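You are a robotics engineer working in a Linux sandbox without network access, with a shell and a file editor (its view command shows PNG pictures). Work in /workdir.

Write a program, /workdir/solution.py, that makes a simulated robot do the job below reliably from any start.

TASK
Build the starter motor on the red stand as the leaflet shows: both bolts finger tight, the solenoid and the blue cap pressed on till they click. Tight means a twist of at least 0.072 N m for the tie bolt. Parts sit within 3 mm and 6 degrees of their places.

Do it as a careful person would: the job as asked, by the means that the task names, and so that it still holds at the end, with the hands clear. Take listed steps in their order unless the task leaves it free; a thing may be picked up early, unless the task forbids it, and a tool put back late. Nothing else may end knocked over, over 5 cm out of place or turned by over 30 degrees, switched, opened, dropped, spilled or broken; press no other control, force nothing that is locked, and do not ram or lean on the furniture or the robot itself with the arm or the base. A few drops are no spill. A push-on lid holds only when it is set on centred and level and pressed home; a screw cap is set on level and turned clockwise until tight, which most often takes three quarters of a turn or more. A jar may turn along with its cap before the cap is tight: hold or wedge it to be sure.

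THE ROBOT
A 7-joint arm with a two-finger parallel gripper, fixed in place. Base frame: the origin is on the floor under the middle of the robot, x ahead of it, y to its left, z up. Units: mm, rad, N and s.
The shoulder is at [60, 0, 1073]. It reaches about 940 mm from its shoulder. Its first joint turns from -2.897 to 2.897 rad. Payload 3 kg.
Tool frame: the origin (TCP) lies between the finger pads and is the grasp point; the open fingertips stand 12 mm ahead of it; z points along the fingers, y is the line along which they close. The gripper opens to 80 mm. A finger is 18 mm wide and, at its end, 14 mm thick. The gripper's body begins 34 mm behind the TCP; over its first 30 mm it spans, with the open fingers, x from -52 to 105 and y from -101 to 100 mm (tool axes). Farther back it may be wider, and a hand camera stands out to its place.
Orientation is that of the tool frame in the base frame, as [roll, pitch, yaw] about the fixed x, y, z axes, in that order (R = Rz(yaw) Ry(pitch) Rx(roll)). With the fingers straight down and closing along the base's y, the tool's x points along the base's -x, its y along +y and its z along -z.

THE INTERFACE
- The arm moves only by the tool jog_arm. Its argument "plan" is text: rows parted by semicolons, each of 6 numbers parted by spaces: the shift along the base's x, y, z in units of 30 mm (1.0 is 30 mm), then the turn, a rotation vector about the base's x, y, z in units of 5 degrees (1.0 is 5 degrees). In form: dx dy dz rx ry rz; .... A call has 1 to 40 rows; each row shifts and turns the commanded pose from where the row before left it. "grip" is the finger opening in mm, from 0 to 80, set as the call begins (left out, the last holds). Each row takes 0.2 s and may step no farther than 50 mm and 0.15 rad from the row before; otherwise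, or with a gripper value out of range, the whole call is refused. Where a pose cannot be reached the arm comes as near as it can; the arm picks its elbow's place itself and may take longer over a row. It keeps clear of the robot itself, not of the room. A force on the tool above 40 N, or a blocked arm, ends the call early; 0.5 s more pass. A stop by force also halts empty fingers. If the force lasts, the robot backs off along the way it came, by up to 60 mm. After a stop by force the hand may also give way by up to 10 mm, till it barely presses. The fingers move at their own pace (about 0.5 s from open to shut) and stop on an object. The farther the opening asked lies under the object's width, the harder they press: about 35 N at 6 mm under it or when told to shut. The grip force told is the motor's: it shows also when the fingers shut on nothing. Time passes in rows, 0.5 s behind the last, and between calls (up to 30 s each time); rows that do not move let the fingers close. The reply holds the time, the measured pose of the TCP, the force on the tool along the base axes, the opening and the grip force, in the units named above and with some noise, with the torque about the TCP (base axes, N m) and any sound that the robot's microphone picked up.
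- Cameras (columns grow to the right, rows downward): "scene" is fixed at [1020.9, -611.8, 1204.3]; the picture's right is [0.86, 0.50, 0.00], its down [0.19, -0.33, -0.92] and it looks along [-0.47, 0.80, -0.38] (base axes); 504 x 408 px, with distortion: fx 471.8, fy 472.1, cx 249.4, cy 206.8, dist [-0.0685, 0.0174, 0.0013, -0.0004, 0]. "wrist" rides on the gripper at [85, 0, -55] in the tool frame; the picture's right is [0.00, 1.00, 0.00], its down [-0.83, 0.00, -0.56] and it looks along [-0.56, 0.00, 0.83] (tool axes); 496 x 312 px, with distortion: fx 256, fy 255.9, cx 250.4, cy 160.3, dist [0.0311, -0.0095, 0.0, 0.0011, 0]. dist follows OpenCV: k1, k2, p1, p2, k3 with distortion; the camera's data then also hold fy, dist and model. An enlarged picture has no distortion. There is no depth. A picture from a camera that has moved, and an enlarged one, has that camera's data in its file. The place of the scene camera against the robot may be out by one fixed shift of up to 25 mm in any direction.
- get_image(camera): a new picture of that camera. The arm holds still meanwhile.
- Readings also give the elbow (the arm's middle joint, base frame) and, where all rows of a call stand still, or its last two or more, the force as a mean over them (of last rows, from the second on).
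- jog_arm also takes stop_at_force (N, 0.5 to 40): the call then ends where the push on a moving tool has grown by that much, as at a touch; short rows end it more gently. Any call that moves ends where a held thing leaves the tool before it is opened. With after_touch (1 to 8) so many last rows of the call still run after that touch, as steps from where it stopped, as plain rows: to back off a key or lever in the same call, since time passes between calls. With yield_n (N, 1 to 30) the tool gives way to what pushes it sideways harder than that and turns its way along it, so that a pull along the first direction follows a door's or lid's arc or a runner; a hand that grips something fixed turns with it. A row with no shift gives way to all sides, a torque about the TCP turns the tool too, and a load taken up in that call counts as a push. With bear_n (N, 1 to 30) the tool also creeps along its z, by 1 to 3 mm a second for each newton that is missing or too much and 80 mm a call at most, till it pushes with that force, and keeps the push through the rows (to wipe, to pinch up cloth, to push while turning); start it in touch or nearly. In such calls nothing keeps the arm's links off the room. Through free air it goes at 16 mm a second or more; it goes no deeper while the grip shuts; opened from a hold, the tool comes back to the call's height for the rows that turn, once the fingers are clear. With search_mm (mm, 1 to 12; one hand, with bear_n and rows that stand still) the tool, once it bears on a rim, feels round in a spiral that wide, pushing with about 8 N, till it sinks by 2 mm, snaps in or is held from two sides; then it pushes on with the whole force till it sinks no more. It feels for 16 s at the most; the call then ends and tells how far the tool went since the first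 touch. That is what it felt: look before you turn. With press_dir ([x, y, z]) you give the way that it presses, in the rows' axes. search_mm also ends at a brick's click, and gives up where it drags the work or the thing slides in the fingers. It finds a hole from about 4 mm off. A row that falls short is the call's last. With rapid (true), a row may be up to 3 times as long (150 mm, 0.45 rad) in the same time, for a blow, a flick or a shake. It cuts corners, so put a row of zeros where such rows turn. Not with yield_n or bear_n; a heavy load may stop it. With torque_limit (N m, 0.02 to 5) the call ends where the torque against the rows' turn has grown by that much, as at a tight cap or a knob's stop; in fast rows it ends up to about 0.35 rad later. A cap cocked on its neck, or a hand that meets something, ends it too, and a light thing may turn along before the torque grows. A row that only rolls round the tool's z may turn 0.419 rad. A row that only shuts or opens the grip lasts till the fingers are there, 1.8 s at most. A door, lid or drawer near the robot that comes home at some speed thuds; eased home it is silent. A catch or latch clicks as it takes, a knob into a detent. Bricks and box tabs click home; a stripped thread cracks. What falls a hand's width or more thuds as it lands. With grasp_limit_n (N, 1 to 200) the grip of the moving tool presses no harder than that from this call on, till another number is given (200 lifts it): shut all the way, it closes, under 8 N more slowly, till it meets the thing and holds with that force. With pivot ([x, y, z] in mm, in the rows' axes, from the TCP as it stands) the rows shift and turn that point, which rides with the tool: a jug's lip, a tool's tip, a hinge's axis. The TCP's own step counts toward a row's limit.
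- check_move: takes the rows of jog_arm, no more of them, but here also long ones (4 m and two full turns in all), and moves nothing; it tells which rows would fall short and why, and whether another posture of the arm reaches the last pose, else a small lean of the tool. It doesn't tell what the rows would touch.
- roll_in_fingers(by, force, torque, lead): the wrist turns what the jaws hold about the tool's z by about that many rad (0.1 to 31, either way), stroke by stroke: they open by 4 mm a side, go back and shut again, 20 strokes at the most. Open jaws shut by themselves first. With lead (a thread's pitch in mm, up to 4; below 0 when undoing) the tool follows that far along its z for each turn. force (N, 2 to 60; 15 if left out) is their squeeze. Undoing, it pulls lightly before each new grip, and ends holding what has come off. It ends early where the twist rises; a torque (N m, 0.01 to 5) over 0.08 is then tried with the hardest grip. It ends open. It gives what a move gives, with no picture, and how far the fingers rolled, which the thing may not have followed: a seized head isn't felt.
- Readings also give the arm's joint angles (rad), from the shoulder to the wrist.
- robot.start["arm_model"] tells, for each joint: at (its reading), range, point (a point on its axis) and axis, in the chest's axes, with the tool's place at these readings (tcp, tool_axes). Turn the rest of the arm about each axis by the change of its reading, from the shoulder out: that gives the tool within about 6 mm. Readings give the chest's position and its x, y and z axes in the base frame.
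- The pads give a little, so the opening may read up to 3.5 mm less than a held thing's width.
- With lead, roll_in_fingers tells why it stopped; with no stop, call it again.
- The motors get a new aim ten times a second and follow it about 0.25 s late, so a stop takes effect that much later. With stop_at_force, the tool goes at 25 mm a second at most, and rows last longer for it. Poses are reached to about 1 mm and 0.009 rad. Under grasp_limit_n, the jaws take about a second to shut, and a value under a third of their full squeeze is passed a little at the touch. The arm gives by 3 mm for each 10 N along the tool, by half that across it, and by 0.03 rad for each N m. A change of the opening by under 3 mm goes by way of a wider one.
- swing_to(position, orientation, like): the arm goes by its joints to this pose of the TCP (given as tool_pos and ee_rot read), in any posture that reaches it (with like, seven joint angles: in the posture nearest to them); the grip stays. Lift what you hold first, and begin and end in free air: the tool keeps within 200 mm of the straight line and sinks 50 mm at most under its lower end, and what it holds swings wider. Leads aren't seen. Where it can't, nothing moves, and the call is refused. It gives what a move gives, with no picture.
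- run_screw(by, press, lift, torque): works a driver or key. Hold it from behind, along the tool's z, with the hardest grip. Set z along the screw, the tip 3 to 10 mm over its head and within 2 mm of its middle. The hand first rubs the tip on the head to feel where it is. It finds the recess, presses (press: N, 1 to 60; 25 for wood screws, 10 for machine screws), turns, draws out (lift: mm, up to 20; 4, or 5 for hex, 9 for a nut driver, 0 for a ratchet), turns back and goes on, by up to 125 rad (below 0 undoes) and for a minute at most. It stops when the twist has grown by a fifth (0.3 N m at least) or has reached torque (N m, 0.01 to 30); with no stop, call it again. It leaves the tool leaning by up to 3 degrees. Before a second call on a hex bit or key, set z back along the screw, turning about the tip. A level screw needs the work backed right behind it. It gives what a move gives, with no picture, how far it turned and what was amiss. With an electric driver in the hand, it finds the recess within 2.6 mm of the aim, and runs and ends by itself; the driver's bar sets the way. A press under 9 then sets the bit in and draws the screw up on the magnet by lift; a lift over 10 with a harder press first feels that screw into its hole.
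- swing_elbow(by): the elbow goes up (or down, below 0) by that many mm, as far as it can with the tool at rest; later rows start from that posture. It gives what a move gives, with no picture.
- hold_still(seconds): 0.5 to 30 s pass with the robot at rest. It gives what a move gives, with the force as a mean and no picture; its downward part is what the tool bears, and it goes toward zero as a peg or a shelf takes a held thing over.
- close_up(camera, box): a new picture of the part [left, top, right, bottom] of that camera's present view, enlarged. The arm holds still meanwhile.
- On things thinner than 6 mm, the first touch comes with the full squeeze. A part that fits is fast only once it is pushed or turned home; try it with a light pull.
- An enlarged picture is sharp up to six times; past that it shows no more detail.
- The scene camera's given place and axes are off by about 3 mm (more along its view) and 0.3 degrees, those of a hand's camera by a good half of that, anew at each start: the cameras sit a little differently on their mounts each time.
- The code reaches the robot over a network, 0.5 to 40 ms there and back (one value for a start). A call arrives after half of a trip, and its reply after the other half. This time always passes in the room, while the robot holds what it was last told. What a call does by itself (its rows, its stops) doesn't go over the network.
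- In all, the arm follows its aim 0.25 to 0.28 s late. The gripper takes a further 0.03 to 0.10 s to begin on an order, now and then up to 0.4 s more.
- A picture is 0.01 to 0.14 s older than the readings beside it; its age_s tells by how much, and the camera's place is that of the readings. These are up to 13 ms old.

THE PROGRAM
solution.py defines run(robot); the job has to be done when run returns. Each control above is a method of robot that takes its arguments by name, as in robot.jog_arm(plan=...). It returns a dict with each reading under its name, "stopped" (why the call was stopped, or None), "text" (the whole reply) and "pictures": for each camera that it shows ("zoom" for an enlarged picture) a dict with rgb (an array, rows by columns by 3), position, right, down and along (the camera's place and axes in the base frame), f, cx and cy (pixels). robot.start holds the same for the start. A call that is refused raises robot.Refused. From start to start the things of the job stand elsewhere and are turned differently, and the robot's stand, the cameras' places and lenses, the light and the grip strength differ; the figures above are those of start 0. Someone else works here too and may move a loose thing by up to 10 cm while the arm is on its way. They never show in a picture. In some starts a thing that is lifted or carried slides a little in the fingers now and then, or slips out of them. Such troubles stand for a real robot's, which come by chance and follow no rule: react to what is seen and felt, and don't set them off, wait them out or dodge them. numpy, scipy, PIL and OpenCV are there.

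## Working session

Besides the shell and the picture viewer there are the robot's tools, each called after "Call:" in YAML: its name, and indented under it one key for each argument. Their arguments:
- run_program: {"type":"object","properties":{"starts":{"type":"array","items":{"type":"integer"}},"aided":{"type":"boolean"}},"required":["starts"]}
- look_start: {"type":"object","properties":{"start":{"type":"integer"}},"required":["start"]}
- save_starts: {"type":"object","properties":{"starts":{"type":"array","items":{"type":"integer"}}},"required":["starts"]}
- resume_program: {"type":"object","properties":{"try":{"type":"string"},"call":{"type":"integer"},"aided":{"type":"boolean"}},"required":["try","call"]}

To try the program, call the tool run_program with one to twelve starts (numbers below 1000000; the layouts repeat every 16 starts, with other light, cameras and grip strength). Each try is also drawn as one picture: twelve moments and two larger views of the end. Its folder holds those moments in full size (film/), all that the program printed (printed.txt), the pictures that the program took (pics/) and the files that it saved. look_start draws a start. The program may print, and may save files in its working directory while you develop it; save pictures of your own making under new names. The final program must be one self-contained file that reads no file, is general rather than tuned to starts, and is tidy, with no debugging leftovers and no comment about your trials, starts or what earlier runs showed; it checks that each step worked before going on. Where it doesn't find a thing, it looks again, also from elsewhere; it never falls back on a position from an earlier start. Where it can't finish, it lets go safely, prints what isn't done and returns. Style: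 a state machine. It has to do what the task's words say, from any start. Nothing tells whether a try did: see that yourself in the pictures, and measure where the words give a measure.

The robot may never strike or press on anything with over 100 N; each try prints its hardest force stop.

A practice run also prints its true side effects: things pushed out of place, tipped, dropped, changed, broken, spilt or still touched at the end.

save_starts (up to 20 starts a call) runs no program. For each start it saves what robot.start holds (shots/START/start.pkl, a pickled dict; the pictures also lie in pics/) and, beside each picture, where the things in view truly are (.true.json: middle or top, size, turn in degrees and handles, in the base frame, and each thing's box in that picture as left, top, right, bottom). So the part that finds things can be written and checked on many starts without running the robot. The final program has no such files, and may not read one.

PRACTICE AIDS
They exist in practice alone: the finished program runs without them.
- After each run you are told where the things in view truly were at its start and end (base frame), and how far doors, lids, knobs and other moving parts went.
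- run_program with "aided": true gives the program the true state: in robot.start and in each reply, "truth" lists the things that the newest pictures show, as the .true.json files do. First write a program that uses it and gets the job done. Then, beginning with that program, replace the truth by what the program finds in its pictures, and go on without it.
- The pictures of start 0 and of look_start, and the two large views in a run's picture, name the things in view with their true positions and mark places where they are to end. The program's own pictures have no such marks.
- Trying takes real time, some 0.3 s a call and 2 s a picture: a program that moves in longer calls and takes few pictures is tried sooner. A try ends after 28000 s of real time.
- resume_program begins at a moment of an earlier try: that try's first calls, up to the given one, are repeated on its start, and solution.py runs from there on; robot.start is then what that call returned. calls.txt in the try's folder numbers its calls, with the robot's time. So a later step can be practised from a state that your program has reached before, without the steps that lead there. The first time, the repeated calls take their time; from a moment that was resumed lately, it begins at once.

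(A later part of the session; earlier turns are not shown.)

```bash
cd /workdir; ls; ls src dev runs; cat src/a_geometry.py src/b_parts.py
```

```text
__pycache__
dev
pics
runs
shots
solution.py
src
start0
tmp
dev:
base.py
build.sh
cal.py
cal6.pkl
cal6_0.99.pkl
cal6_1.0.pkl
cal6_1.01.pkl
cal6b.pkl
cal8_0.pkl
cal8_12.pkl
cal8_13.pkl
cal8_2.pkl
cal8_3.pkl
cal8_4.pkl
cal8_6.pkl
cal8_7.pkl
dims.py
lib.py
mont.py
rect.py
sheet.py
show.py
t_collect.py
t_stand.py
t_survey.py

runs:
002_start1
003_start7
004_start1
005_start1
006_start1
007_start1
008_start0
008_start12
008_start13
008_start2
008_start3
008_start4
008_start6
008_start7

src:
a_geometry.py
b_parts.py
c_vision.py
d_arm.py
e_bench.py
"""Builds the starter motor on the red stand, as a state machine.

The parts are known by their shapes. Their outlines are fitted to the edges in the hand
camera's pictures: on the bench, in the fingers and once more on the motor.
Units are mm, N and s; angles are in degrees unless a name or comment says rad.
A pose is a 4 x 4 matrix in the base frame.
"""
import itertools
from dataclasses import dataclass, field
from functools import cached_property

import cv2
import numpy as np
from scipy.spatial.transform import Rotation


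# ---------------------------------------------------------------------------- geometry

def shift(x=0.0, y=0.0, z=0.0):
    pose = np.eye(4)
    pose[:3, 3] = x, y, z
    return pose


def turn(axis, degrees):
    pose = np.eye(4)
    pose[:3, :3] = Rotation.from_euler(axis, degrees, degrees=True).as_matrix()
    return pose


def twist(six):
    """The pose given by a shift and a rotation vector (rad)."""
    pose = shift(*six[:3])
    pose[:3, :3] = Rotation.from_rotvec(six[3:]).as_matrix()
    return pose


inv = np.linalg.inv
norm = np.linalg.norm


def apply(pose, points):
    return np.asarray(points, float) @ pose[:3, :3].T + pose[:3, 3]


def yaw_of(pose):
    return np.degrees(np.arctan2(pose[1, 0], pose[0, 0]))


def lean_of(pose):
    return np.degrees(np.arccos(np.clip(pose[2, 2], -1, 1)))


def wrap(degrees, period=360):
    return (degrees + period / 2) % period - period / 2


def rotation_between(start, end):
    return Rotation.from_matrix(end[:3, :3] @ start[:3, :3].T).as_rotvec()


def line_points(start, end, gap):
    """Points along a line, each followed by the line's direction."""
    start, end = np.asarray(start, float), np.asarray(end, float)
    length = norm(end - start)
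    count = max(1, round(length / gap))
    points = start + (end - start) * ((np.arange(count) + 0.5) / count)[:, None]
    return np.hstack([points, np.tile((end - start) / length, (count, 1))])


class Lathe:
    """A solid of revolution about an upright axis, given by its (radius, height) section."""
    CELL = 0.1

    def __init__(self, *section, at=(0, 0)):
        self.section, self.at = np.array(section, float), np.array(at, float)
        self.radius, self.top = self.section.max(0)
        self.foot = self.section[:, 1].min()

    @cached_property
    def filled(self):
        corners = np.round((self.section - (0, self.foot)) / self.CELL).astype(np.int32) + (0, 1)
        cells = np.zeros(corners.max(0)[::-1] + 2, np.uint8)
        return cv2.erode(cv2.fillPoly(cells, [corners], 1), np.ones((3, 3))) > 0

    def contains(self, points):
        rows = (points[..., 2] - self.foot) / self.CELL + 1.5
        columns = np.hypot(points[..., 0] - self.at[0], points[..., 1] - self.at[1]) / self.CELL
        height, width = self.filled.shape
        return self.filled[np.clip(rows, 0, height - 1).astype(int),
                           np.minimum(columns + 0.5, width - 1).astype(int)]

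    def distance(self, points):
        """The distance from the cylinder that encloses the solid."""
        beside = norm(points[..., :2] - self.at, axis=-1) - self.radius
        return np.maximum(beside, np.maximum(self.foot - points[..., 2], points[..., 2] - self.top))

    def edges(self, eye, gap):
        found = []
        bearing = np.arctan2(*(eye[:2] - self.at)[::-1])
        distance = norm(eye[:2] - self.at)
        for (r, z), (next_r, next_z) in zip(self.section, np.roll(self.section, -1, 0)):
            if r == 0:
                continue
            a = np.linspace(0, 2 * np.pi, max(16, round(2 * np.pi * r / gap)), endpoint=False)
            cos, sin, zero = np.cos(a), np.sin(a), 0 * a
            found.append(np.c_[r * cos, r * sin, z + zero, -sin, cos, zero])
            if r == next_r and distance > r:
                for side in (-1, 1):
                    a = bearing + side * np.arccos(r / distance)
                    x, y = r * np.cos(a), r * np.sin(a)
                    found.append(line_points((x, y, z), (x, y, next_z), gap))
        return np.vstack(found) + (*self.at, 0, 0, 0, 0)


class Cog(Lathe):
    """A spur gear with a bore."""

    def __init__(self, teeth, bore, root, tip, height):
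        super().__init__((bore, 0), (root + 0.1, 0), (root + 0.1, height), (bore, height))
        self.radius, self.bore, self.blank = tip, rod(bore, 0, height), rod(tip - 0.4, 0, height)
        a = (np.arange(teeth)[:, None] + (-0.33, -0.15, 0.15, 0.33)).ravel() * 2 * np.pi / teeth
        self.corners = np.c_[np.cos(a), np.sin(a)] * np.tile((root, tip, tip, root), teeth)[:, None]

    def edges(self, eye, gap):
        found = [self.bore.edges(eye, gap)]
        if norm(eye) > 350:     # too far to see the teeth
            return np.vstack([*found, self.blank.edges(eye, gap)])
        for a, b in zip(self.corners, np.roll(self.corners, -1, 0)):
            found += [line_points((*a, z), (*b, z), gap) for z in (self.foot, self.top)]
        return np.vstack(found)


class Prism:
    """An upright solid on a convex polygon whose corners run anticlockwise."""

    def __init__(self, corners, foot, top):
        self.corners, self.foot, self.top = np.array(corners, float), foot, top
        sides = np.roll(self.corners, -1, 0) - self.corners
        self.normals = sides[:, ::-1] * (1, -1) / norm(sides, axis=1)[:, None]
        self.offsets = (self.normals * self.corners).sum(1)

    def contains(self, points):
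        return self.distance(points) < -0.1

    def distance(self, points):
        beside = (points[..., :2] @ self.normals.T - self.offsets).max(-1)
        return np.maximum(beside, np.maximum(self.foot - points[..., 2], points[..., 2] - self.top))

    def edges(self, eye, gap):
        found = []
        for a, b in zip(self.corners, np.roll(self.corners, -1, 0)):
            found += [line_points((*a, z), (*b, z), gap) for z in (self.foot, self.top)]
            found.append(line_points((*a, self.foot), (*a, self.top), gap))
        return np.vstack(found)


def box(x0, x1, y0, y1, foot, top, yaw=0):
    corners = np.array([(x0, y0), (x1, y0), (x1, y1), (x0, y1)])
    return Prism(corners @ turn('z', yaw)[:2, :2].T, foot, top)


def hexagon(across_flats, foot, top, at=(0, 0), yaw=0):
    a = np.radians(yaw + np.arange(0, 360, 60))
    return Prism(np.c_[np.cos(a), np.sin(a)] * across_flats / np.sqrt(3) + at, foot, top)


def rod(radius, foot, top, at=(0, 0)):
    return Lathe((0, foot), (radius, foot), (radius, top), (0, top), at=at)


RAY_STEPS = np.r_[0.4, 0.8, np.arange(1.5, 30, 1.0), np.arange(30, 130, 2.5)]


def hidden(solids, points, eye):
    """Which of the points the solids hide from the eye (all in one frame)."""
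    rays = (eye - points) / norm(eye - points, axis=1)[:, None]
    samples = points[:, None] + rays[:, None] * RAY_STEPS[:, None]
    result = np.zeros(len(points), bool)
    for solid in solids:
        result[~result] = solid.contains(samples[~result]).any(1)
    return result


def outline(solids, eye, gap, screens=()):
    """The points of the solids' edges that the eye sees, and the edges' directions there.

    screens lists other things that may hide them, as (solids, pose in the solids' frame).
    """
    edges = np.vstack([solid.edges(eye, gap) for solid in solids])
    for others, pose in ((solids, np.eye(4)), *screens):
        back = inv(pose)
        edges = edges[~hidden(others, apply(back, edges[:, :3]), apply(back, eye))]
    return edges[:, :3], edges[:, 3:]


# ---------------------------------------------------------------------------- the things

BENCH_HEIGHT = 740      # nominal; the stand's fit gives the true height
SOLENOID_X = 56
LUG_Y = 37
PINS = [tuple(apply(turn('z', a), (14.3, 0, 0))[:2]) for a in (90, 210, 330)]

# The stand's frame: on the bench under the motor's axis, x towards the solenoid.
STAND = [
    Lathe((19.4, 50), (31, 50), (31, 72), (26, 72), (26, 75.8), (24.8, 77), (21.5, 77), (19.4, 74.9)),
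    Lathe((11.4, 54.4), (23, 54.4), (23, 72), (15, 72), (15, 75.9), (14, 77), (12.6, 77), (11.4, 75.7),
          at=(SOLENOID_X, 0)),
    *[Lathe((3.3, 50), (8.2, 50), (8.2, 72), (5.6, 72), (3.3, 69.7), at=(0, y)) for y in (-LUG_Y, LUG_Y)],
    box(-48.3, 91, -54.2, 54.2, 44, 49.8)]
STAND_FOOT = box(-63.2, 106, -68, 68, 0, 6)

# The wooden block's frame: on the bench under the armature's hole.
BOLT_HOLES = (54, 102)
BLOCK = [box(-38, 131.8, -96, 27, 0, 52), box(-13.8, 13.8, -80, -52.4, 51.9, 52.1),
         box(53, 67, -73, -59, 51.9, 52.1), rod(3, 52, 64, (102, -66))]

STEEL, BRASS, CREAM = (-0.1, -0.12), (-0.02, 0.24), (-0.04, 0.01)
COPPER, RED, BLUE = (0.16, 0.04), (0.5, -0.05), (-0.48, -0.6)


@dataclass(eq=False)
class Kind:
    """A kind of part. Its frame lies on its axis, at its foot."""
    name: str
    solids: list
    width: float            # where it is gripped
    tips: float             # the fingertips stay above this height
    hue: tuple              # against that of the bench
    entry: float            # this far above its place it begins to engage
    period: float = 0       # it looks the same again after this turn; 0 if it is round
    keyed: bool = False     # the leaflet shows how it is to be turned
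    flats: tuple = ()       # directions along which the fingers must close
    marks: tuple = ()       # circles (radius, height) by which it is told from afar
    rests_at: float = 0     # the height of its foot while it waits in the wooden block

    @property
    def height(self):
        return max(solid.top for solid in self.solids)

    @property
    def radius(self):
        return max(norm(s.at) + s.radius for s in self.solids if isinstance(s, Lathe))


PINION = Kind(
    'pinion drive',
    [Lathe((0, 18), (18.9, 18), (18.9, 35.8), (17.4, 37.4), (12, 37.4), (12, 59.9), (7.8, 59.9),
           (6.4, 58.3), (6.4, 20), (0, 20))],
    width=24, tips=48.5, hue=STEEL, entry=47, marks=((12, 60), (7.2, 59), (18.9, 35)))
CARRIER = Kind(
    'planet carrier',
    [Lathe((0, 0), (5.1, 0), (6, 1.1), (6, 46.1), (20.9, 46.1), (20.9, 53.3), (20.2, 54), (0, 54)),
     *[Lathe((0, 54), (3, 54), (3, 63.8), (1.9, 64.9), (0, 64.9), at=pin) for pin in PINS]],
    width=42, tips=41.5, hue=STEEL, entry=47, period=120, keyed=True, marks=((20.9, 53),))
PLANET = Kind(
    'planet gear', [Cog(17, 3.3, 7.4, 8.8, 12)],
    width=17.5, tips=2, hue=BRASS, entry=11, period=360 / 17, marks=((8.3, 12), (8.5, 2), (3.3, 12)))
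RING = Kind(
    'ring gear',
    [Lathe((23.8, 0), (30, 0), (30, 39.8), (25.8, 39.8), (25.8, 43.4), (24.9, 44.9), (23.8, 44.9))],
    width=60, tips=22, hue=CREAM, entry=38, marks=((30, 40), (23.8, 45), (25.8, 41)))
DISC = Kind(
    'bearing disc',
    [Lathe((5.6, 0), (23.3, 0), (23.3, 2), (11, 2), (11, 13), (6.9, 13), (5.6, 11.5))],
    width=22, tips=7.8, hue=BRASS, entry=7, marks=((23.3, 2), (11, 13), (6.2, 12)))
ARMATURE = Kind(
    'armature',
    [Lathe((0, 30.3), (20.9, 30.3), (20.9, 66), (12, 75), (12, 92), (4, 92), (4, 108), (3, 109), (0, 109))],
    width=24, tips=77.5, hue=COPPER, entry=25, marks=((20.9, 66), (12, 92), (3.7, 108)), rests_at=27)
YOKE = Kind(
    'field yoke',
    [Lathe((21.9, 0), (29.9, 0), (29.9, 39.2), (29.9, 45.2), (29.9, 67.8), (27.3, 67.8), (26.3, 66.8),
           (26.3, 63), (21.9, 63))],
    width=60, tips=54, hue=STEEL, entry=96, marks=((29.9, 68), (26.6, 67), (21.9, 63)))
BRUSHES = Kind(
    'brush ring',
    [Lathe((12.55, 0.2), (25.85, 0.2), (25.85, 2.9), (12.55, 2.9)),
     *[box(14.5, 23.5, -5, 5, 3, 16, yaw) for yaw in (45, 135, 225, 315)]],
    width=47, tips=6.5, hue=COPPER, entry=33, period=90, keyed=True, flats=(45, 135), marks=((25.9, 2), (12.5, 3)))
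BRACKET = Kind(
    'rear bracket',
    [Lathe((4.25, 0), (30, 0), (30, 16.3), (28.5, 18), (11, 18), (11, 27.8), (10, 29), (4.25, 29)),
     *[Lathe((3.4, 11.4), (7.8, 11.4), (7.8, 17.7), (4.7, 17.7), (3.4, 16.4), at=(0, y))
       for y in (-LUG_Y, LUG_Y)]],
    width=22, tips=19.3, hue=STEEL, entry=28, period=180, keyed=True, marks=((30, 16), (10.7, 28), (4.3, 29)))
BOLT = Kind(
    'tie bolt',
    [Lathe((0, 0), (2.45, 0), (2.45, 136), (6, 136), (6, 137.1), (0, 137.1)), hexagon(10, 137, 146, yaw=30)],
    width=10, tips=138, hue=BRASS, entry=137, period=60, flats=(0, 60, 120), marks=((6, 136), (5.3, 146)), rests_at=5)
CORE = Kind(
    'solenoid core',
    [Lathe((0, 0), (10.2, 0), (11, 0.8), (11, 7.5), (11, 10.4), (11, 42.5), (9.7, 44), (3, 44), (3, 54.7),
           (1.9, 56), (0, 56))],
    width=22, tips=26, hue=STEEL, entry=23, marks=((10.8, 43), (3, 55), (11, 1)))
SPRING = Kind(
    'return spring', [Lathe((4.4, 0.5), (5.8, 0.5), (5.8, 20), (4.4, 20))],
    width=12, tips=4, hue=RED, entry=12, marks=((5.8, 20), (5.8, 10), (5.8, 1)), rests_at=52)
CAN = Kind(
    'solenoid can',
    [Lathe((0, 0), (21.9, 0), (21.9, 56.2), (20.8, 56.7), (20.8, 66), (20.3, 67), (0, 67)),
     *[solid for y in (-11, 11) for solid in (rod(3.3, 71, 82, (0, y)), hexagon(11, 67, 71, (0, y), 90))]],
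    width=44, tips=37, hue=STEEL, entry=48, period=180, keyed=True, marks=((20.8, 67), (21.9, 56), (21.9, 0)))
CAP = Kind(
    'blue cap', [Lathe((0, 0), (13.4, 0), (13.4, 12.8), (12.5, 14), (0, 14))],
    width=27, tips=2, hue=BLUE, entry=11, marks=((13.2, 13.5),))
KINDS = (PINION, CARRIER, PLANET, RING, DISC, ARMATURE, YOKE, BRUSHES, BRACKET, BOLT, CORE, SPRING, CAN, CAP)


@dataclass(eq=False)
class Thing:
    kind: Kind
    pose: np.ndarray
    score: float = 0.0

    @property
    def middle(self):
        return apply(self.pose, (0, 0, self.kind.height / 2))

    def bounds(self, margin):
        """Points around the thing, that far off it."""
        a = np.arange(12) * np.pi / 6
        ring = np.c_[np.cos(a), np.sin(a), 0 * a] * (self.kind.radius + margin)
        return apply(self.pose, np.vstack([ring - (0, 0, margin / 2), ring + (0, 0, self.kind.height + margin / 2)]))


@dataclass
class Step:
    kind: Kind
    seat: tuple             # where the part's foot belongs, in the stand's frame
    fastening: str = ''


LEAFLET = [
    Step(PINION, (0, 0, 30)), Step(CARRIER, (0, 0, 44)), *[Step(PLANET, (*pin, 98)) for pin in PINS],
    Step(RING, (0, 0, 72)), Step(DISC, (0, 0, 110)), Step(ARMATURE, (0, 0, 98)), Step(YOKE, (0, 0, 112)),
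    Step(BRUSHES, (0, 0, 175)), Step(BRACKET, (0, 0, 180)),
    *[Step(BOLT, (0, y, 61.7), 'screw') for y in (LUG_Y, -LUG_Y)],
    Step(CORE, (SOLENOID_X, 0, 54.4)), Step(SPRING, (SOLENOID_X, 0, 98.4)),
    Step(CAN, (SOLENOID_X, 0, 72), 'press'), Step(CAP, (0, 0, 198), 'press')]
```

```bash
cd /workdir; cat src/c_vision.py
```

```text
# ---------------------------------------------------------------------------- pictures

def sample(image, pixels):
    flat = pixels.reshape(-1, 2).astype(np.float32)
    padded = np.vstack([flat, np.zeros((1024 - len(flat) % 1024, 2), np.float32)])
    values = cv2.remap(image, padded.reshape(-1, 1024, 2), None, cv2.INTER_LINEAR,
                       borderMode=cv2.BORDER_REPLICATE)
    return values.reshape(len(padded), -1)[:len(flat)].reshape(pixels.shape[:-1] + image.shape[2:])


def edge_field(tones):
    """Per pixel: the edge's strength (0 to 1) times the cos and sin of twice its normal's angle."""
    gx = cv2.Sobel(tones, cv2.CV_32F, 1, 0, scale=1 / 8)
    gy = cv2.Sobel(tones, cv2.CV_32F, 0, 1, scale=1 / 8)
    mean = np.full(3, 1 / 3, np.float32)
    cos, sin = (gx * gx - gy * gy) @ mean, (2 * gx * gy) @ mean
    return np.dstack([cos, sin]) / (np.hypot(cos, sin)[..., None] + 0.02 ** 2)


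class Picture:
    """An enlarged picture with its camera's pose; mount corrects that pose."""

    def __init__(self, data, mount=np.eye(4), screens=()):
        self.rgb, self.f = data['rgb'], data['f']
        self.middle = np.array([data['cx'], data['cy']])
        self.told = shift(*data['position'])
        axes = np.column_stack([data['right'], data['down'], data['along']])
        self.told[:3, :3] = Rotation.from_matrix(axes).as_matrix()
        self.pose = self.told @ mount
        self.screens = list(screens)

    @property
    def eye(self):
        return self.pose[:3, 3]

    def pixels(self, in_camera):
        return self.middle + self.f * in_camera[..., :2] / np.maximum(in_camera[..., 2:], 1)

    def project(self, points):
        return self.pixels(apply(inv(self.pose), points))

    def on_level(self, pixels, z):
        """Where the pixels' rays meet the level plane at height z."""
        flat = (np.asarray(pixels, float) - self.middle) / self.f
        rays = flat @ self.pose[:3, :2].T + self.pose[:3, 2]
        return self.eye + rays * (z - self.eye[2]) / np.minimum(rays[..., 2:], -0.05)

    def holds(self, pixels, margin=3):
        limit = np.array(self.rgb.shape[1::-1]) - 1 - margin
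        return ((pixels > margin) & (pixels < limit)).all(-1)

    def scale_at(self, points):
        """Pixels per mm."""
        return self.f / np.maximum((points - self.eye) @ self.pose[:3, 2], 1)

    @cached_property
    def tones(self):
        """Logarithmic colours, in which an edge is as plain in the shade as in the light."""
        return np.log(cv2.GaussianBlur(self.rgb.astype(np.float32), (0, 0), 0.9) + 25)

    @cached_property
    def edges(self):
        return edge_field(self.tones)

    @cached_property
    def hues(self):
        """Per pixel: how much redder than green it is, and how much greener than blue."""
        return self.tones[..., :2] - self.tones[..., 1:]

    def outline(self, solids, pose, gap):
        back = inv(pose)
        screens = [(others, back @ where) for others, where in self.screens]
        points, directions = outline(solids, apply(back, self.eye), gap, screens)
        pixels = self.project(apply(pose, points))
        along = self.project(apply(pose, points + 0.1 * directions)) - pixels
        normals = along[:, ::-1] * (1, -1) / (norm(along, axis=1)[:, None] + 1e-9)
        keep = self.holds(pixels)
        return points[keep], pixels[keep], normals[keep]

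    def agreement(self, pixels, normals, blur=0):
        """How well the picture's edges run across the normals at these pixels (-1 to 1)."""
        edges = cv2.GaussianBlur(self.edges, (0, 0), blur) if blur else self.edges
        nx, ny = normals.T
        return (sample(edges, pixels) * np.c_[nx * nx - ny * ny, 2 * nx * ny]).sum(-1)

    def nearest_edges(self, pixels, normals, reach):
        """The way along each normal to the likeliest edge (pixels), and that edge's weight."""
        steps = np.arange(-np.ceil(reach) - 2.5, np.ceil(reach) + 3)
        tones = sample(self.tones, pixels[:, None] + normals[:, None] * steps[:, None])
        slope = np.sqrt((np.diff(tones, axis=1) ** 2).mean(2))
        before, here, after = slope[:, :-2], slope[:, 1:-1], slope[:, 2:]
        offsets = steps[1:-2] + 0.5
        merit = np.sqrt(here) * ((here >= before) & (here > after)) * np.exp(-(offsets / reach) ** 2)
        best = np.arange(len(pixels)), merit.argmax(1)
        before, here, after = before[best], here[best], after[best]
        fraction = 0.5 * (after - before) / np.maximum(2 * here - before - after, 1e-6)
        weights = here ** 2 / (here ** 2 + 0.025 ** 2) * (merit[best] > 0)
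        return offsets[best[1]] + np.clip(fraction, -1, 1), weights


def edge_equations(picture, solids, pose, reach, gap):
    """Normal equations for the twist of a thing, in its own frame, that lays it on the edges."""
    points, pixels, normals = picture.outline(solids, pose, gap)
    if len(points) < 10:
        return np.zeros((6, 6)), np.zeros(6)
    scale = picture.scale_at(apply(pose, points)).mean()
    reach = max(reach * scale, 1.2)
    offsets, weights = picture.nearest_edges(pixels, normals, reach)
    weights = weights / (1 + (offsets / (0.7 * reach)) ** 2) ** 2
    nudges = np.diag([1e-2] * 3 + [1e-4] * 3)
    rates = np.column_stack([
        ((picture.project(apply(pose @ twist(nudge), points)) - pixels) * normals).sum(1) / nudge.sum()
        for nudge in nudges])
    return rates.T @ (rates * weights[:, None]) / 20, rates.T @ (offsets * weights) / 20


def fit(pictures, solids, pose, freedom, gap=0.8, reaches=(1.2, 0.8, 0.5, 0.35, 0.25), about=None):
    """Refines a pose. freedom: how far it may be off, as a twist in the frame about, or its own."""
    stiffness = 1 / (np.array(freedom, float) ** 2 + 1e-12)
    link = np.eye(6) if about is None else twist_map(inv(pose) @ about)
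    moved = np.zeros(6)
    for reach in reaches:
        a, b = map(sum, zip(*(edge_equations(picture, solids, pose, reach, gap) for picture in pictures)))
        step = np.linalg.solve(link.T @ a @ link + np.diag(stiffness), link.T @ b - stiffness * moved)
        moved += step
        pose = pose @ twist(link @ step)
    return pose


def likeness(pictures, solids, pose, gap=0.8):
    """The share of a thing's outline that the pictures show at this pose."""
    marks = np.concatenate([p.agreement(*p.outline(solids, pose, gap)[1:]) for p in pictures])
    return marks.sum() / (len(marks) + 10)


def search(pictures, solids, pose, span, yaws=(0,), axes=np.eye(3)[:2], gap=1.5):
    """The best pose on a grid of shifts along two base axes and of turns about the thing's own."""
    steps = np.linspace(-span, span, 21 if span > 3 else 9 if span else 1)
    shifts = np.array(list(itertools.product(steps, steps))) @ axes
    best = -np.inf, pose
    for yaw in yaws:
        trial = pose @ turn('z', yaw)
        total, count = np.zeros(len(shifts)), 10
        for picture in pictures:
            points, _, normals = picture.outline(solids, trial, gap)
            blur = picture.scale_at(pose[:3, 3]) * span / len(steps)
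            pixels = picture.project(apply(trial, points) + shifts[:, None])
            total, count = total + picture.agreement(pixels, normals, blur).sum(1), count + len(points)
        if total.max() / count > best[0]:
            best = total.max() / count, shift(*shifts[total.argmax()]) @ trial
    return best[1]


def find_upright(pictures, kind, pose, span, gap=0.8):
    """The part of this kind that stands within span of the pose, however it is turned."""
    yaws = np.arange(0, kind.period or 1, 3.0)
    if isinstance(kind.solids[0], Cog):
        pose = search(pictures, kind.solids, pose, span, yaws[::2])
    else:
        pose = search(pictures, kind.solids[:1], pose, span, gap=2 * gap)
    if span > 5:
        pose = search(pictures, kind.solids[:1], pose, span / 5, gap=2 * gap)
    if kind.period:
        pose = search(pictures, kind.solids, pose, 0.6, yaws, gap=3 * gap)
    pose = fit(pictures, kind.solids, pose, (2, 2, 0, 0, 0, 0.05 * bool(kind.period)), gap, (0.7, 0.4, 0.25))
    return Thing(kind, pose, likeness(pictures, kind.solids, pose, gap))


def twist_map(pose):
    """The matrix that carries a small twist from a frame into the frame that pose is given in."""
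    axes, origin = pose[:3, :3], pose[:3, 3]
    return np.block([[axes, np.cross(origin, axes.T).T], [np.zeros((3, 3)), axes]])


def fit_mount(pictures, solids, pose):
    """Fits an upright thing together with the way in which the camera sits on the hand."""
    stiffness = 1 / np.array([20, 20, 20, 1e-6, 1e-6, 0.1, 3, 3, 3, 0.005, 0.005, 0.005]) ** 2
    moved = np.zeros(12)
    for span in (10, 3, 0, 0, 0):
        matrix, vector = np.diag(stiffness), -stiffness * moved
        for picture in pictures:
            own = pose
            if span:
                own = search([picture], solids, pose, span, axes=picture.pose[:3, :2].T, gap=3)
                own = fit([picture], solids, own, (3, 3, 3, 0, 0, 0.03), 2, (1.2, 0.7, 0.4))
            a, b = edge_equations(picture, solids, own, 0.3, 1.2)
            apart = inv(pose) @ own
            b = b + a @ np.r_[apart[:3, 3], rotation_between(np.eye(4), apart)]
            link = np.hstack([np.eye(6), -twist_map(inv(pose) @ picture.pose)])
            matrix, vector = matrix + link.T @ a @ link, vector + link.T @ b
        step = np.linalg.solve(matrix, vector)
        moved += step
        pose = pose @ twist(step[:6])
        for picture in pictures:
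            picture.pose = picture.pose @ twist(step[6:])
    return pose, inv(pictures[0].told) @ pictures[0].pose


class Chart:
    """A level grid of 1 mm cells on which pictures are laid."""

    def __init__(self, frame, x_range, y_range):
        self.frame = frame @ shift(x_range[0], y_range[0])
        self.size = np.array([np.ptp(x_range), np.ptp(y_range)])

    def lay(self, picture, image):
        """The image as it falls on the grid: the patch, its valid cells and its first cell."""
        height, width = image.shape[:2]
        corners = np.array([(0, 0), (width, 0), (width, height), (0, height)], float)
        cells = apply(inv(self.frame), picture.on_level(corners, self.frame[2, 3]))[:, :2]
        low, high = (np.clip(v, -150, self.size + 150).astype(int) for v in (cells.min(0), cells.max(0)))
        lens = np.array([[picture.f, 0, picture.middle[0]], [0, picture.f, picture.middle[1]], [0, 0, 1]])
        warp = lens @ (inv(picture.pose) @ self.frame @ shift(*low))[:3, [0, 1, 3]]
        patch, valid = (cv2.warpPerspective(source, warp, tuple(np.maximum(high - low, 8)), borderMode=border,
                                            flags=cv2.INTER_LINEAR | cv2.WARP_INVERSE_MAP)
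                        for source, border in ((image, cv2.BORDER_REPLICATE),
                                               (np.ones((height, width), np.float32), cv2.BORDER_CONSTANT)))
        return patch, valid, low

    def paste(self, patch, first, scale=1.0):
        return cv2.warpAffine(patch, np.c_[np.eye(2) * scale, first], tuple(self.size))

    def circle_scores(self, pictures, circle_sets):
        """For each set of circles (radius, height): how plainly it shows around each cell."""
        sums = np.zeros((len(circle_sets), 2, *self.size[::-1]), np.float32)
        for picture in pictures:
            tones, valid, low = self.lay(picture, picture.tones)
            edges = edge_field(tones) * valid[..., None]
            eye = apply(inv(self.frame), picture.eye)
            for (total, seen), circles in zip(sums, circle_sets):
                for radius, height in circles:
                    scale = 1 - height / eye[2]
                    half = int(radius / scale) + 3
                    spots = np.arange(-half, half + 1) + 1j * np.arange(-half, half + 1)[:, None]
                    ring = np.exp(-(abs(spots) - radius / scale) ** 2)
                    ring = ring / ring.sum() * np.exp(2j * np.angle(spots))
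                    score = cv2.filter2D(edges[..., 0], -1, ring.real) + cv2.filter2D(edges[..., 1], -1, ring.imag)
                    weight = cv2.blur(valid, ring.shape, borderType=cv2.BORDER_CONSTANT) ** 4
                    first = eye[:2] + (low - eye[:2]) * scale
                    total += self.paste(score * weight, first, scale)
                    seen += self.paste(weight, first, scale)
        return [total / (seen + 0.3 * len(circles)) for (total, seen), circles in zip(sums, circle_sets)]

    def peaks(self, score, count):
        """The poses of the highest peaks, with their scores."""
        score, found = score.copy(), []
        for _ in range(count):
            _, value, _, cell = cv2.minMaxLoc(score)
            found.append((value, self.frame @ shift(*cell)))
            cv2.circle(score, cell, 14, -1, -1)
        return found


def red_patches(picture):
    """Places within reach, at the stand's height, where the picture shows red; the largest first."""
    redness = picture.hues @ (1, -1.2)
    mask = (redness > np.median(redness) + 0.25).astype(np.uint8)
    _, _, stats, middles = cv2.connectedComponentsWithStats(cv2.morphologyEx(mask, cv2.MORPH_CLOSE, np.ones((5, 5))))
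    places = picture.on_level(middles[1:], BENCH_HEIGHT + 35)
    areas = stats[1:, cv2.CC_STAT_AREA] / picture.scale_at(places) ** 2
    return [places[i] for i in np.argsort(-areas)
            if 2000 < areas[i] < 35000 and 300 < norm((places[i] - SHOULDER)[:2]) < 820]
```

```bash
cd /workdir; cat src/d_arm.py src/e_bench.py
```

```text
# ---------------------------------------------------------------------------- the arm

SHOULDER = np.array([60.0, 0.0, 1073.0])
FINGERS_DOWN = np.diag([-1.0, 1.0, -1.0, 1.0])
CAMERA_SQUINT = 34.3    # between the fingers and the hand camera's axis
PAD_MIDDLE = 3          # ahead of the TCP


def attitude(heading, tilt=0.0):
    """The hand with its camera facing the heading and its fingers tilted that way from plumb."""
    return turn('z', heading) @ turn('y', -tilt) @ FINGERS_DOWN


def bearing_of(point):
    return np.degrees(np.arctan2(point[1] - SHOULDER[1], point[0] - SHOULDER[0]))


def heading_of(hand):
    """The hand's heading, counted so that the last joint's stop is never crossed."""
    middle = bearing_of(hand[:3, 3]) + 45
    return middle + wrap(np.degrees(np.arctan2(-hand[0, 1], hand[1, 1])) - middle)


def reach_left(hand):
    """How much farther the arm could stretch at this pose; below 0 where it cannot get there."""
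    if not -100 < heading_of(hand) - bearing_of(hand[:3, 3]) < 190:
        return -100
    way = apply(hand, (0, 0, -207)) - SHOULDER
    along = way @ hand[:3, 2]
    stretch = np.hypot(along, np.sqrt(way @ way - along ** 2) - 88)
    return min(708 - stretch, stretch - 230)


def finger_boxes(opening):
    inner = opening / 2
    return [box(-half, half, inner + near, inner + far, back, front, yaw)
            for half, near, far, back, front in ((9, 0, 14.5, -7, 12), (10.5, 7, 21, -16, -7),
                                                 (10.5, 12, 27, -34, -16))
            for yaw in (0, 180)]


class Arm:
    """Moves the hand. It keeps track of the pose aimed at, which the arm meets only roughly."""

    def __init__(self, robot):
        self.robot = robot
        self.aim, self.samples = None, 0
        self.note(robot.hold_still(seconds=0.5), disturbed=True)

    def note(self, reply, disturbed=False):
        self.reply = reply
        self.pose = shift(*reply['tool_pos']) @ turn('xyz', np.degrees(reply['ee_rot']))
        self.force = np.array(reply['ft_force'])
        self.opening = reply['gripper_width']
        if disturbed or reply['stopped'] or norm(self.pose[:3, 3] - self.aim[:3, 3]) > 15:
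            self.aim, self.samples = self.pose.copy(), 0
        elif norm(self.force) < 5:
            self.samples = min(self.samples + 1, 12)
            error = np.r_[self.pose[:3, 3] - self.aim[:3, 3], rotation_between(self.aim, self.pose)]
            self.aim = self.stepped(self.aim, error / self.samples)
        return reply

    @staticmethod
    def stepped(pose, row):
        result = twist(row) @ pose
        result[:3, 3] = pose[:3, 3] + row[:3]
        return result

    def follow(self, poses, **options):
        """Runs through the poses, a row each. Returns why it stopped early, if it did."""
        for first in range(0, len(poses), 40):
            rows = []
            for pose in poses[first:first + 40]:
                rows.append(np.r_[(pose[:3, 3] - self.aim[:3, 3]) / 30,
                                  np.degrees(rotation_between(self.aim, pose)) / 5])
                self.aim = pose
            plan = '; '.join(' '.join(f'{value:.5f}' for value in row) for row in rows)
            if self.note(self.robot.jog_arm(plan=plan, **options))['stopped']:
                break
        return self.reply['stopped']

    def path(self, goal, step=35.0):
        """Poses along the straight line to the goal, eased at both ends if the steps are long."""
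        start = self.aim
        swing = heading_of(goal) - heading_of(start)
        way = goal[:3, 3] - start[:3, 3]
        rest = rotation_between(start, turn('z', -swing) @ goal)
        count = int(max(norm(way) / step, (abs(np.radians(swing)) + norm(rest)) / 0.11)) + 1
        speeds = np.r_[0.3, 0.7, np.ones(count - 1), 0.7, 0.3] if step > 10 and count > 1 else np.ones(count)
        poses = []
        for share in np.cumsum(speeds) / speeds.sum():
            pose = turn('z', swing * share) @ twist(np.r_[0, 0, 0, rest * share]) @ start
            pose[:3, 3] = start[:3, 3] + way * share
            poses.append(pose)
        return poses

    def move(self, goal, step=35.0, **options):
        return self.follow(self.path(goal, step), **options)

    def rise(self, by, step=35.0, **options):
        return self.move(shift(z=by) @ self.aim, step, **options)

    def grip(self, opening, **options):
        self.follow([self.aim] * 2, grip=float(np.clip(opening, 0, 80)), **options)

    def feel(self, seconds=0.5):
        self.note(self.robot.hold_still(seconds=seconds))
        return self.force


class HandCamera:
    def __init__(self, robot, arm):
        self.robot, self.arm = robot, arm
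        self.whole = Picture(robot.get_image(camera='wrist')['pictures']['wrist'])
        self.on_hand = inv(arm.pose) @ self.whole.told
        self.mount = np.eye(4)

    def shoot(self, points, most=6.0):
        """An enlarged picture that just holds the points, as far as they are in view."""
        size = np.array(self.whole.rgb.shape[1::-1], float)
        in_camera = apply(inv(self.arm.pose @ self.on_hand @ self.mount), np.reshape(points, (-1, 3)))
        pixels = np.clip(self.whole.pixels(in_camera), 0, size)
        extent = size * np.clip((np.ptp(pixels, axis=0) / size).max() * 1.03, 1 / most, 0.98)
        corner = np.clip((pixels.min(0) + pixels.max(0) - extent) / 2, 0, size - extent)
        reply = self.robot.close_up(camera='wrist', box=[round(v) for v in (*corner, *(corner + extent))])
        fingers = (finger_boxes(self.arm.opening), self.arm.pose)
        return Picture(reply['pictures']['zoom'], self.mount, [fingers])

    def viewpoint(self, target, heading, slant, distance, off_axis=8):
        """The hand's pose from which the target is seen at this slant from plumb."""
        hand = attitude(heading, slant + off_axis - CAMERA_SQUINT)
        eye = np.asarray(target) - attitude(heading, slant)[:3, 2] * distance
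        return shift(*(eye - apply(hand, self.on_hand[:3, 3]))) @ hand


# ---------------------------------------------------------------------------- the bench

def box_points(solids, gap):
    """Points on the faces of boxes."""
    found = []
    for solid in solids:
        low, high = np.r_[solid.corners.min(0), solid.foot], np.r_[solid.corners.max(0), solid.top]
        grid = np.array(list(itertools.product(
            *(np.linspace(a, b, int((b - a) / gap) + 2) for a, b in zip(low, high)))))
        found.append(grid[((grid == low) | (grid == high)).any(1)])
    return np.vstack(found)


# The hand's body, the box on its back, the camera, the camera's stalk and the wrist.
HAND_POINTS = box_points([box(-21, 21, -102, 102, -100, -34), box(-52, -21, -19, 19, -100, -56),
                          box(74, 118, -16, 16, -95, -52), box(21, 74, -7, 7, -105, -72),
                          box(-45, 45, -95, 105, -170, -100)], 7)


class Bench:
    """What is known of the bench and the things on it."""
    X_RANGE, Y_RANGE = (-520, 660), (-260, 340)     # the part that is searched, in the stand's frame

    def __init__(self, stand):
        self.stand, self.block, self.hue = stand, None, None
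        self.chart = Chart(stand, self.X_RANGE, self.Y_RANGE)
        self.clutter, self.loose, self.fitted = [], [], []

    @property
    def height(self):
        return self.stand[2, 3]

    def fixtures(self):
        found = [([*STAND, STAND_FOOT], self.stand)]
        return found if self.block is None else [*found, (BLOCK, self.block)]

    def solids_near(self, point, distance, but=None):
        """What stands around a point, as (solids, pose)."""
        things = [(t.kind.solids, t.pose) for t in self.loose + self.fitted if t is not but]
        near = [([s for s in solids if s.distance(apply(inv(pose), point)) < distance], pose)
                for solids, pose in self.fixtures() + things]
        return [(solids, pose) for solids, pose in near if solids]

    def obstacles_near(self, point, distance, but=None):
        return [*self.solids_near(point, distance, but), (self.clutter, self.chart.frame)]

    def floors_at(self, point):
        """The heights of the surfaces on which a thing may stand there, the highest first."""
        found = [self.height]
        for solid, pose in ((STAND_FOOT, self.stand), (STAND[-1], self.stand), (BLOCK[0], self.block)):
            if pose is not None and solid.distance(np.r_[apply(inv(pose), point)[:2], solid.top - 1]) < 0:
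                found.append(self.height + solid.top)
        return found[::-1]

    def skyline(self, start, end, radius, but=None):
        """The height of the tallest thing within radius of the line from start to end."""
        track = np.linspace(start, end, int(norm(end - start) / 15) + 2)
        top = self.height
        for solids, pose in self.solids_near(start, np.inf, but):
            for solid in solids:
                ends = apply(pose, [(0, 0, solid.foot), (0, 0, solid.top)])[:, 2]
                track[:, 2] = ends.mean()
                if solid.distance(apply(inv(pose), track)).min() < radius:
                    top = max(top, ends.max() + 30 * np.sin(np.radians(lean_of(pose))))
        return top

    def crowding(self, hand, opening, obstacles):
        """The cost of the hand's nearness to other things at this pose; over 100 if it touches."""
        cost = 0.0
        for points, margin in ((box_points(finger_boxes(opening), 3), 5), (HAND_POINTS, 16)):
            points = apply(hand, points)
            gaps = [points[:, 2].min() - self.height]
            for solids, pose in obstacles:
                local = apply(inv(pose), points)
                gaps += [solid.distance(local).min() for solid in solids]
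            shortfall = np.maximum(1 - np.array(gaps) / margin, 0)
            cost += (margin * shortfall ** 2 + 100 * (shortfall > 1.02)).sum()
        return cost

    def hue_fits(self, pictures, thing):
        body = thing.kind.solids[0]
        a = np.arange(12) * np.pi / 6
        points = np.vstack([np.c_[0.85 * r * np.cos(a), 0.85 * r * np.sin(a), z + 0 * a]
                            for r, z in body.section if r > body.radius / 2])
        hues = [np.median(sample(p.hues, p.project(apply(thing.pose, points))), 0) for p in pictures]
        allowed = 0.14 + 0.2 * norm(thing.kind.hue) ** 2
        return min(norm(hue - self.hue - thing.kind.hue) for hue in hues) < allowed

    def views_of(self, pictures, thing):
        """The pictures that hold the thing, the nearest first."""
        views = [p for p in pictures if p.holds(p.project(thing.middle), 10)]
        return sorted(views, key=lambda p: norm(p.eye - thing.middle))

    def candidates(self, pictures, kind, score, count):
        for value, pose in self.chart.peaks(score, count + 5):
            if not kind.rests_at:
                pose[2, 3] = self.floors_at(pose[:3, 3])[0]
            thing = Thing(kind, pose @ shift(z=kind.rests_at))
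            views = self.views_of(pictures, thing)[:3]
            if value > 0.22 and views and (kind is ARMATURE or self.hue_fits(views, thing)):
                yield find_upright(views, kind, thing.pose, 4, 1.5)

    def find_block(self, pictures):
        """Finds the wooden block by the armature that stands in it."""
        circles = [(r, z + ARMATURE.rests_at) for r, z in ARMATURE.marks]
        score, = self.chart.circle_scores(pictures, [circles])
        for _, pose in self.chart.peaks(score, 6):
            views = self.views_of(pictures, Thing(ARMATURE, pose @ shift(45, -35)))[:3]
            if views:
                pose = search(views, BLOCK, pose, 5, np.arange(-12, 13, 2), gap=4)
                pose = fit(views, BLOCK, pose, (3, 3, 0, 0, 0, 0.03), 3, (2, 1.2, 0.8))
                if likeness(views, BLOCK, pose, 3) > 0.4:
                    self.block = pose
                    self.loose += [Thing(ARMATURE, pose @ shift(z=ARMATURE.rests_at)),
                                   *(Thing(BOLT, pose @ shift(x, 0, BOLT.rests_at)) for x in BOLT_HOLES)]
                    return

    def find_things(self, pictures, wanted):
        """Adds those of the wanted parts (a list of kinds) that stand in the pictures."""
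        kinds = [kind for kind in KINDS if kind in wanted]
        scores = self.chart.circle_scores(pictures, [[(r, z + k.rests_at) for r, z in k.marks] for k in kinds])
        found = [thing for kind, score in zip(kinds, scores)
                 for thing in self.candidates(pictures, kind, score, wanted.count(kind))]
        wanted = list(wanted)
        for thing in sorted(found, key=lambda thing: -thing.score):
            room = 0.6 * thing.kind.solids[0].radius
            if thing.kind in wanted and thing.score > 0.35 and not self.solids_near(thing.middle, room):
                wanted.remove(thing.kind)
                self.loose.append(thing)

    def find_clutter(self, pictures):
        """Takes whatever else covers the back of the bench for an obstacle."""
        bare, covered = np.zeros((2, *self.chart.size[::-1]), np.float32)
        for picture in pictures:
            known = np.zeros(picture.rgb.shape[:2], np.uint8)
            shapes = [thing.bounds(5) for thing in self.loose]
            shapes += [apply(pose, box_points([s], 500)) for solids, pose in picture.screens
                       for s in solids if isinstance(s, Prism)]
            for points in shapes:
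                if (picture.scale_at(points) < picture.f).all():
                    cv2.fillConvexPoly(known, cv2.convexHull(picture.project(points).astype(np.int32)), 1)
            wooden = norm(cv2.blur(picture.hues, (5, 5)) - self.hue, axis=2) < 0.09
            layers = (np.dstack([wooden, ~wooden]) * (1 - known[..., None])).astype(np.float32)
            patch, valid, first = self.chart.lay(picture, layers)
            laid = self.chart.paste(patch * valid[..., None], first)
            bare, covered = bare + laid[..., 0], covered + laid[..., 1]
        mask = (covered > 3 * bare + 0.5).astype(np.uint8)
        mask[:100 - self.Y_RANGE[0]] = 0
        mask = cv2.morphologyEx(mask, cv2.MORPH_OPEN, np.ones((11, 11)))
        contours, _ = cv2.findContours(mask, cv2.RETR_EXTERNAL, cv2.CHAIN_APPROX_SIMPLE)
        self.clutter = [Prism(cv2.convexHull(cv2.approxPolyDP(contour, 3, True))[:, 0], 0, 260)
                        for contour in contours if cv2.contourArea(contour) > 2500]


# ---------------------------------------------------------------------------- planning

def grip_on(kind, heading, tilt):
    """The hand's pose in the part's frame."""
    t = np.radians(tilt)
    height = kind.tips + (12 - PAD_MIDDLE) * np.cos(t) + 9 * abs(np.sin(t))
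    return shift(z=height) @ attitude(heading, tilt) @ shift(z=-PAD_MIDDLE)


def posture_cost(hand):
    spare = min(reach_left(hand), reach_left(shift(z=100) @ hand))
    return (1000 * (spare < 0) + max(0, 25 - spare) / 10
            + ((heading_of(hand) - bearing_of(hand[:3, 3]) - 10) / 70) ** 2)


def plan_placing(bench, thing, seat, grip):
    """The cost and the part's pose at its seat, turned so that the hand has the most room."""
    kind = thing.kind
    obstacles = bench.obstacles_near((seat @ grip)[:3, 3], 170, but=thing)
    options = []
    for yaw in np.arange(0, 360, kind.period if kind.keyed else 15):
        pose = seat @ turn('z', yaw)
        cost = posture_cost(pose @ grip)
        if cost < 1000:
            cost += bench.crowding(pose @ grip, kind.width + 5, obstacles)
        options.append((cost, pose))
    return min(options, key=lambda option: option[0])


@dataclass
class Grasp:
    cost: float
    grip: np.ndarray        # the hand in the part's frame
    opening: float


def picking_options(bench, thing):
    """The ways to take a standing part, the cheapest first."""
    kind = thing.kind
    obstacles = bench.obstacles_near(apply(thing.pose, (0, 0, kind.tips)), 190, but=thing)
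    headings = [flat + side for flat in kind.flats for side in (-90, 90)] or range(0, 360, 15)
    options = []
    for heading, tilt in itertools.product(headings, (0, 10, 20, 30, 40, 50, -15, -30)):
        grip = grip_on(kind, heading, tilt)
        cost = posture_cost(thing.pose @ grip) + abs(tilt) / 8 + (tilt / 25) ** 2
        if cost < 1000:
            options.append(min((Grasp(cost + extra + bench.crowding(thing.pose @ grip, opening, obstacles), grip, opening)
                                for opening, extra in ((kind.width + 14, 0), (kind.width + 6, 2))),
                               key=lambda grasp: grasp.cost))
    return sorted(options, key=lambda grasp: grasp.cost)


def plan_grasp(bench, thing, seat):
    """The grasp that serves best both for taking the part and for setting it on its seat."""
    best = Grasp(np.inf, None, 0)
    for option in picking_options(bench, thing)[:40]:
        if option.cost < best.cost:
            option.cost += plan_placing(bench, thing, seat, option.grip)[0]
            best = min(best, option, key=lambda grasp: grasp.cost)
    return best
```

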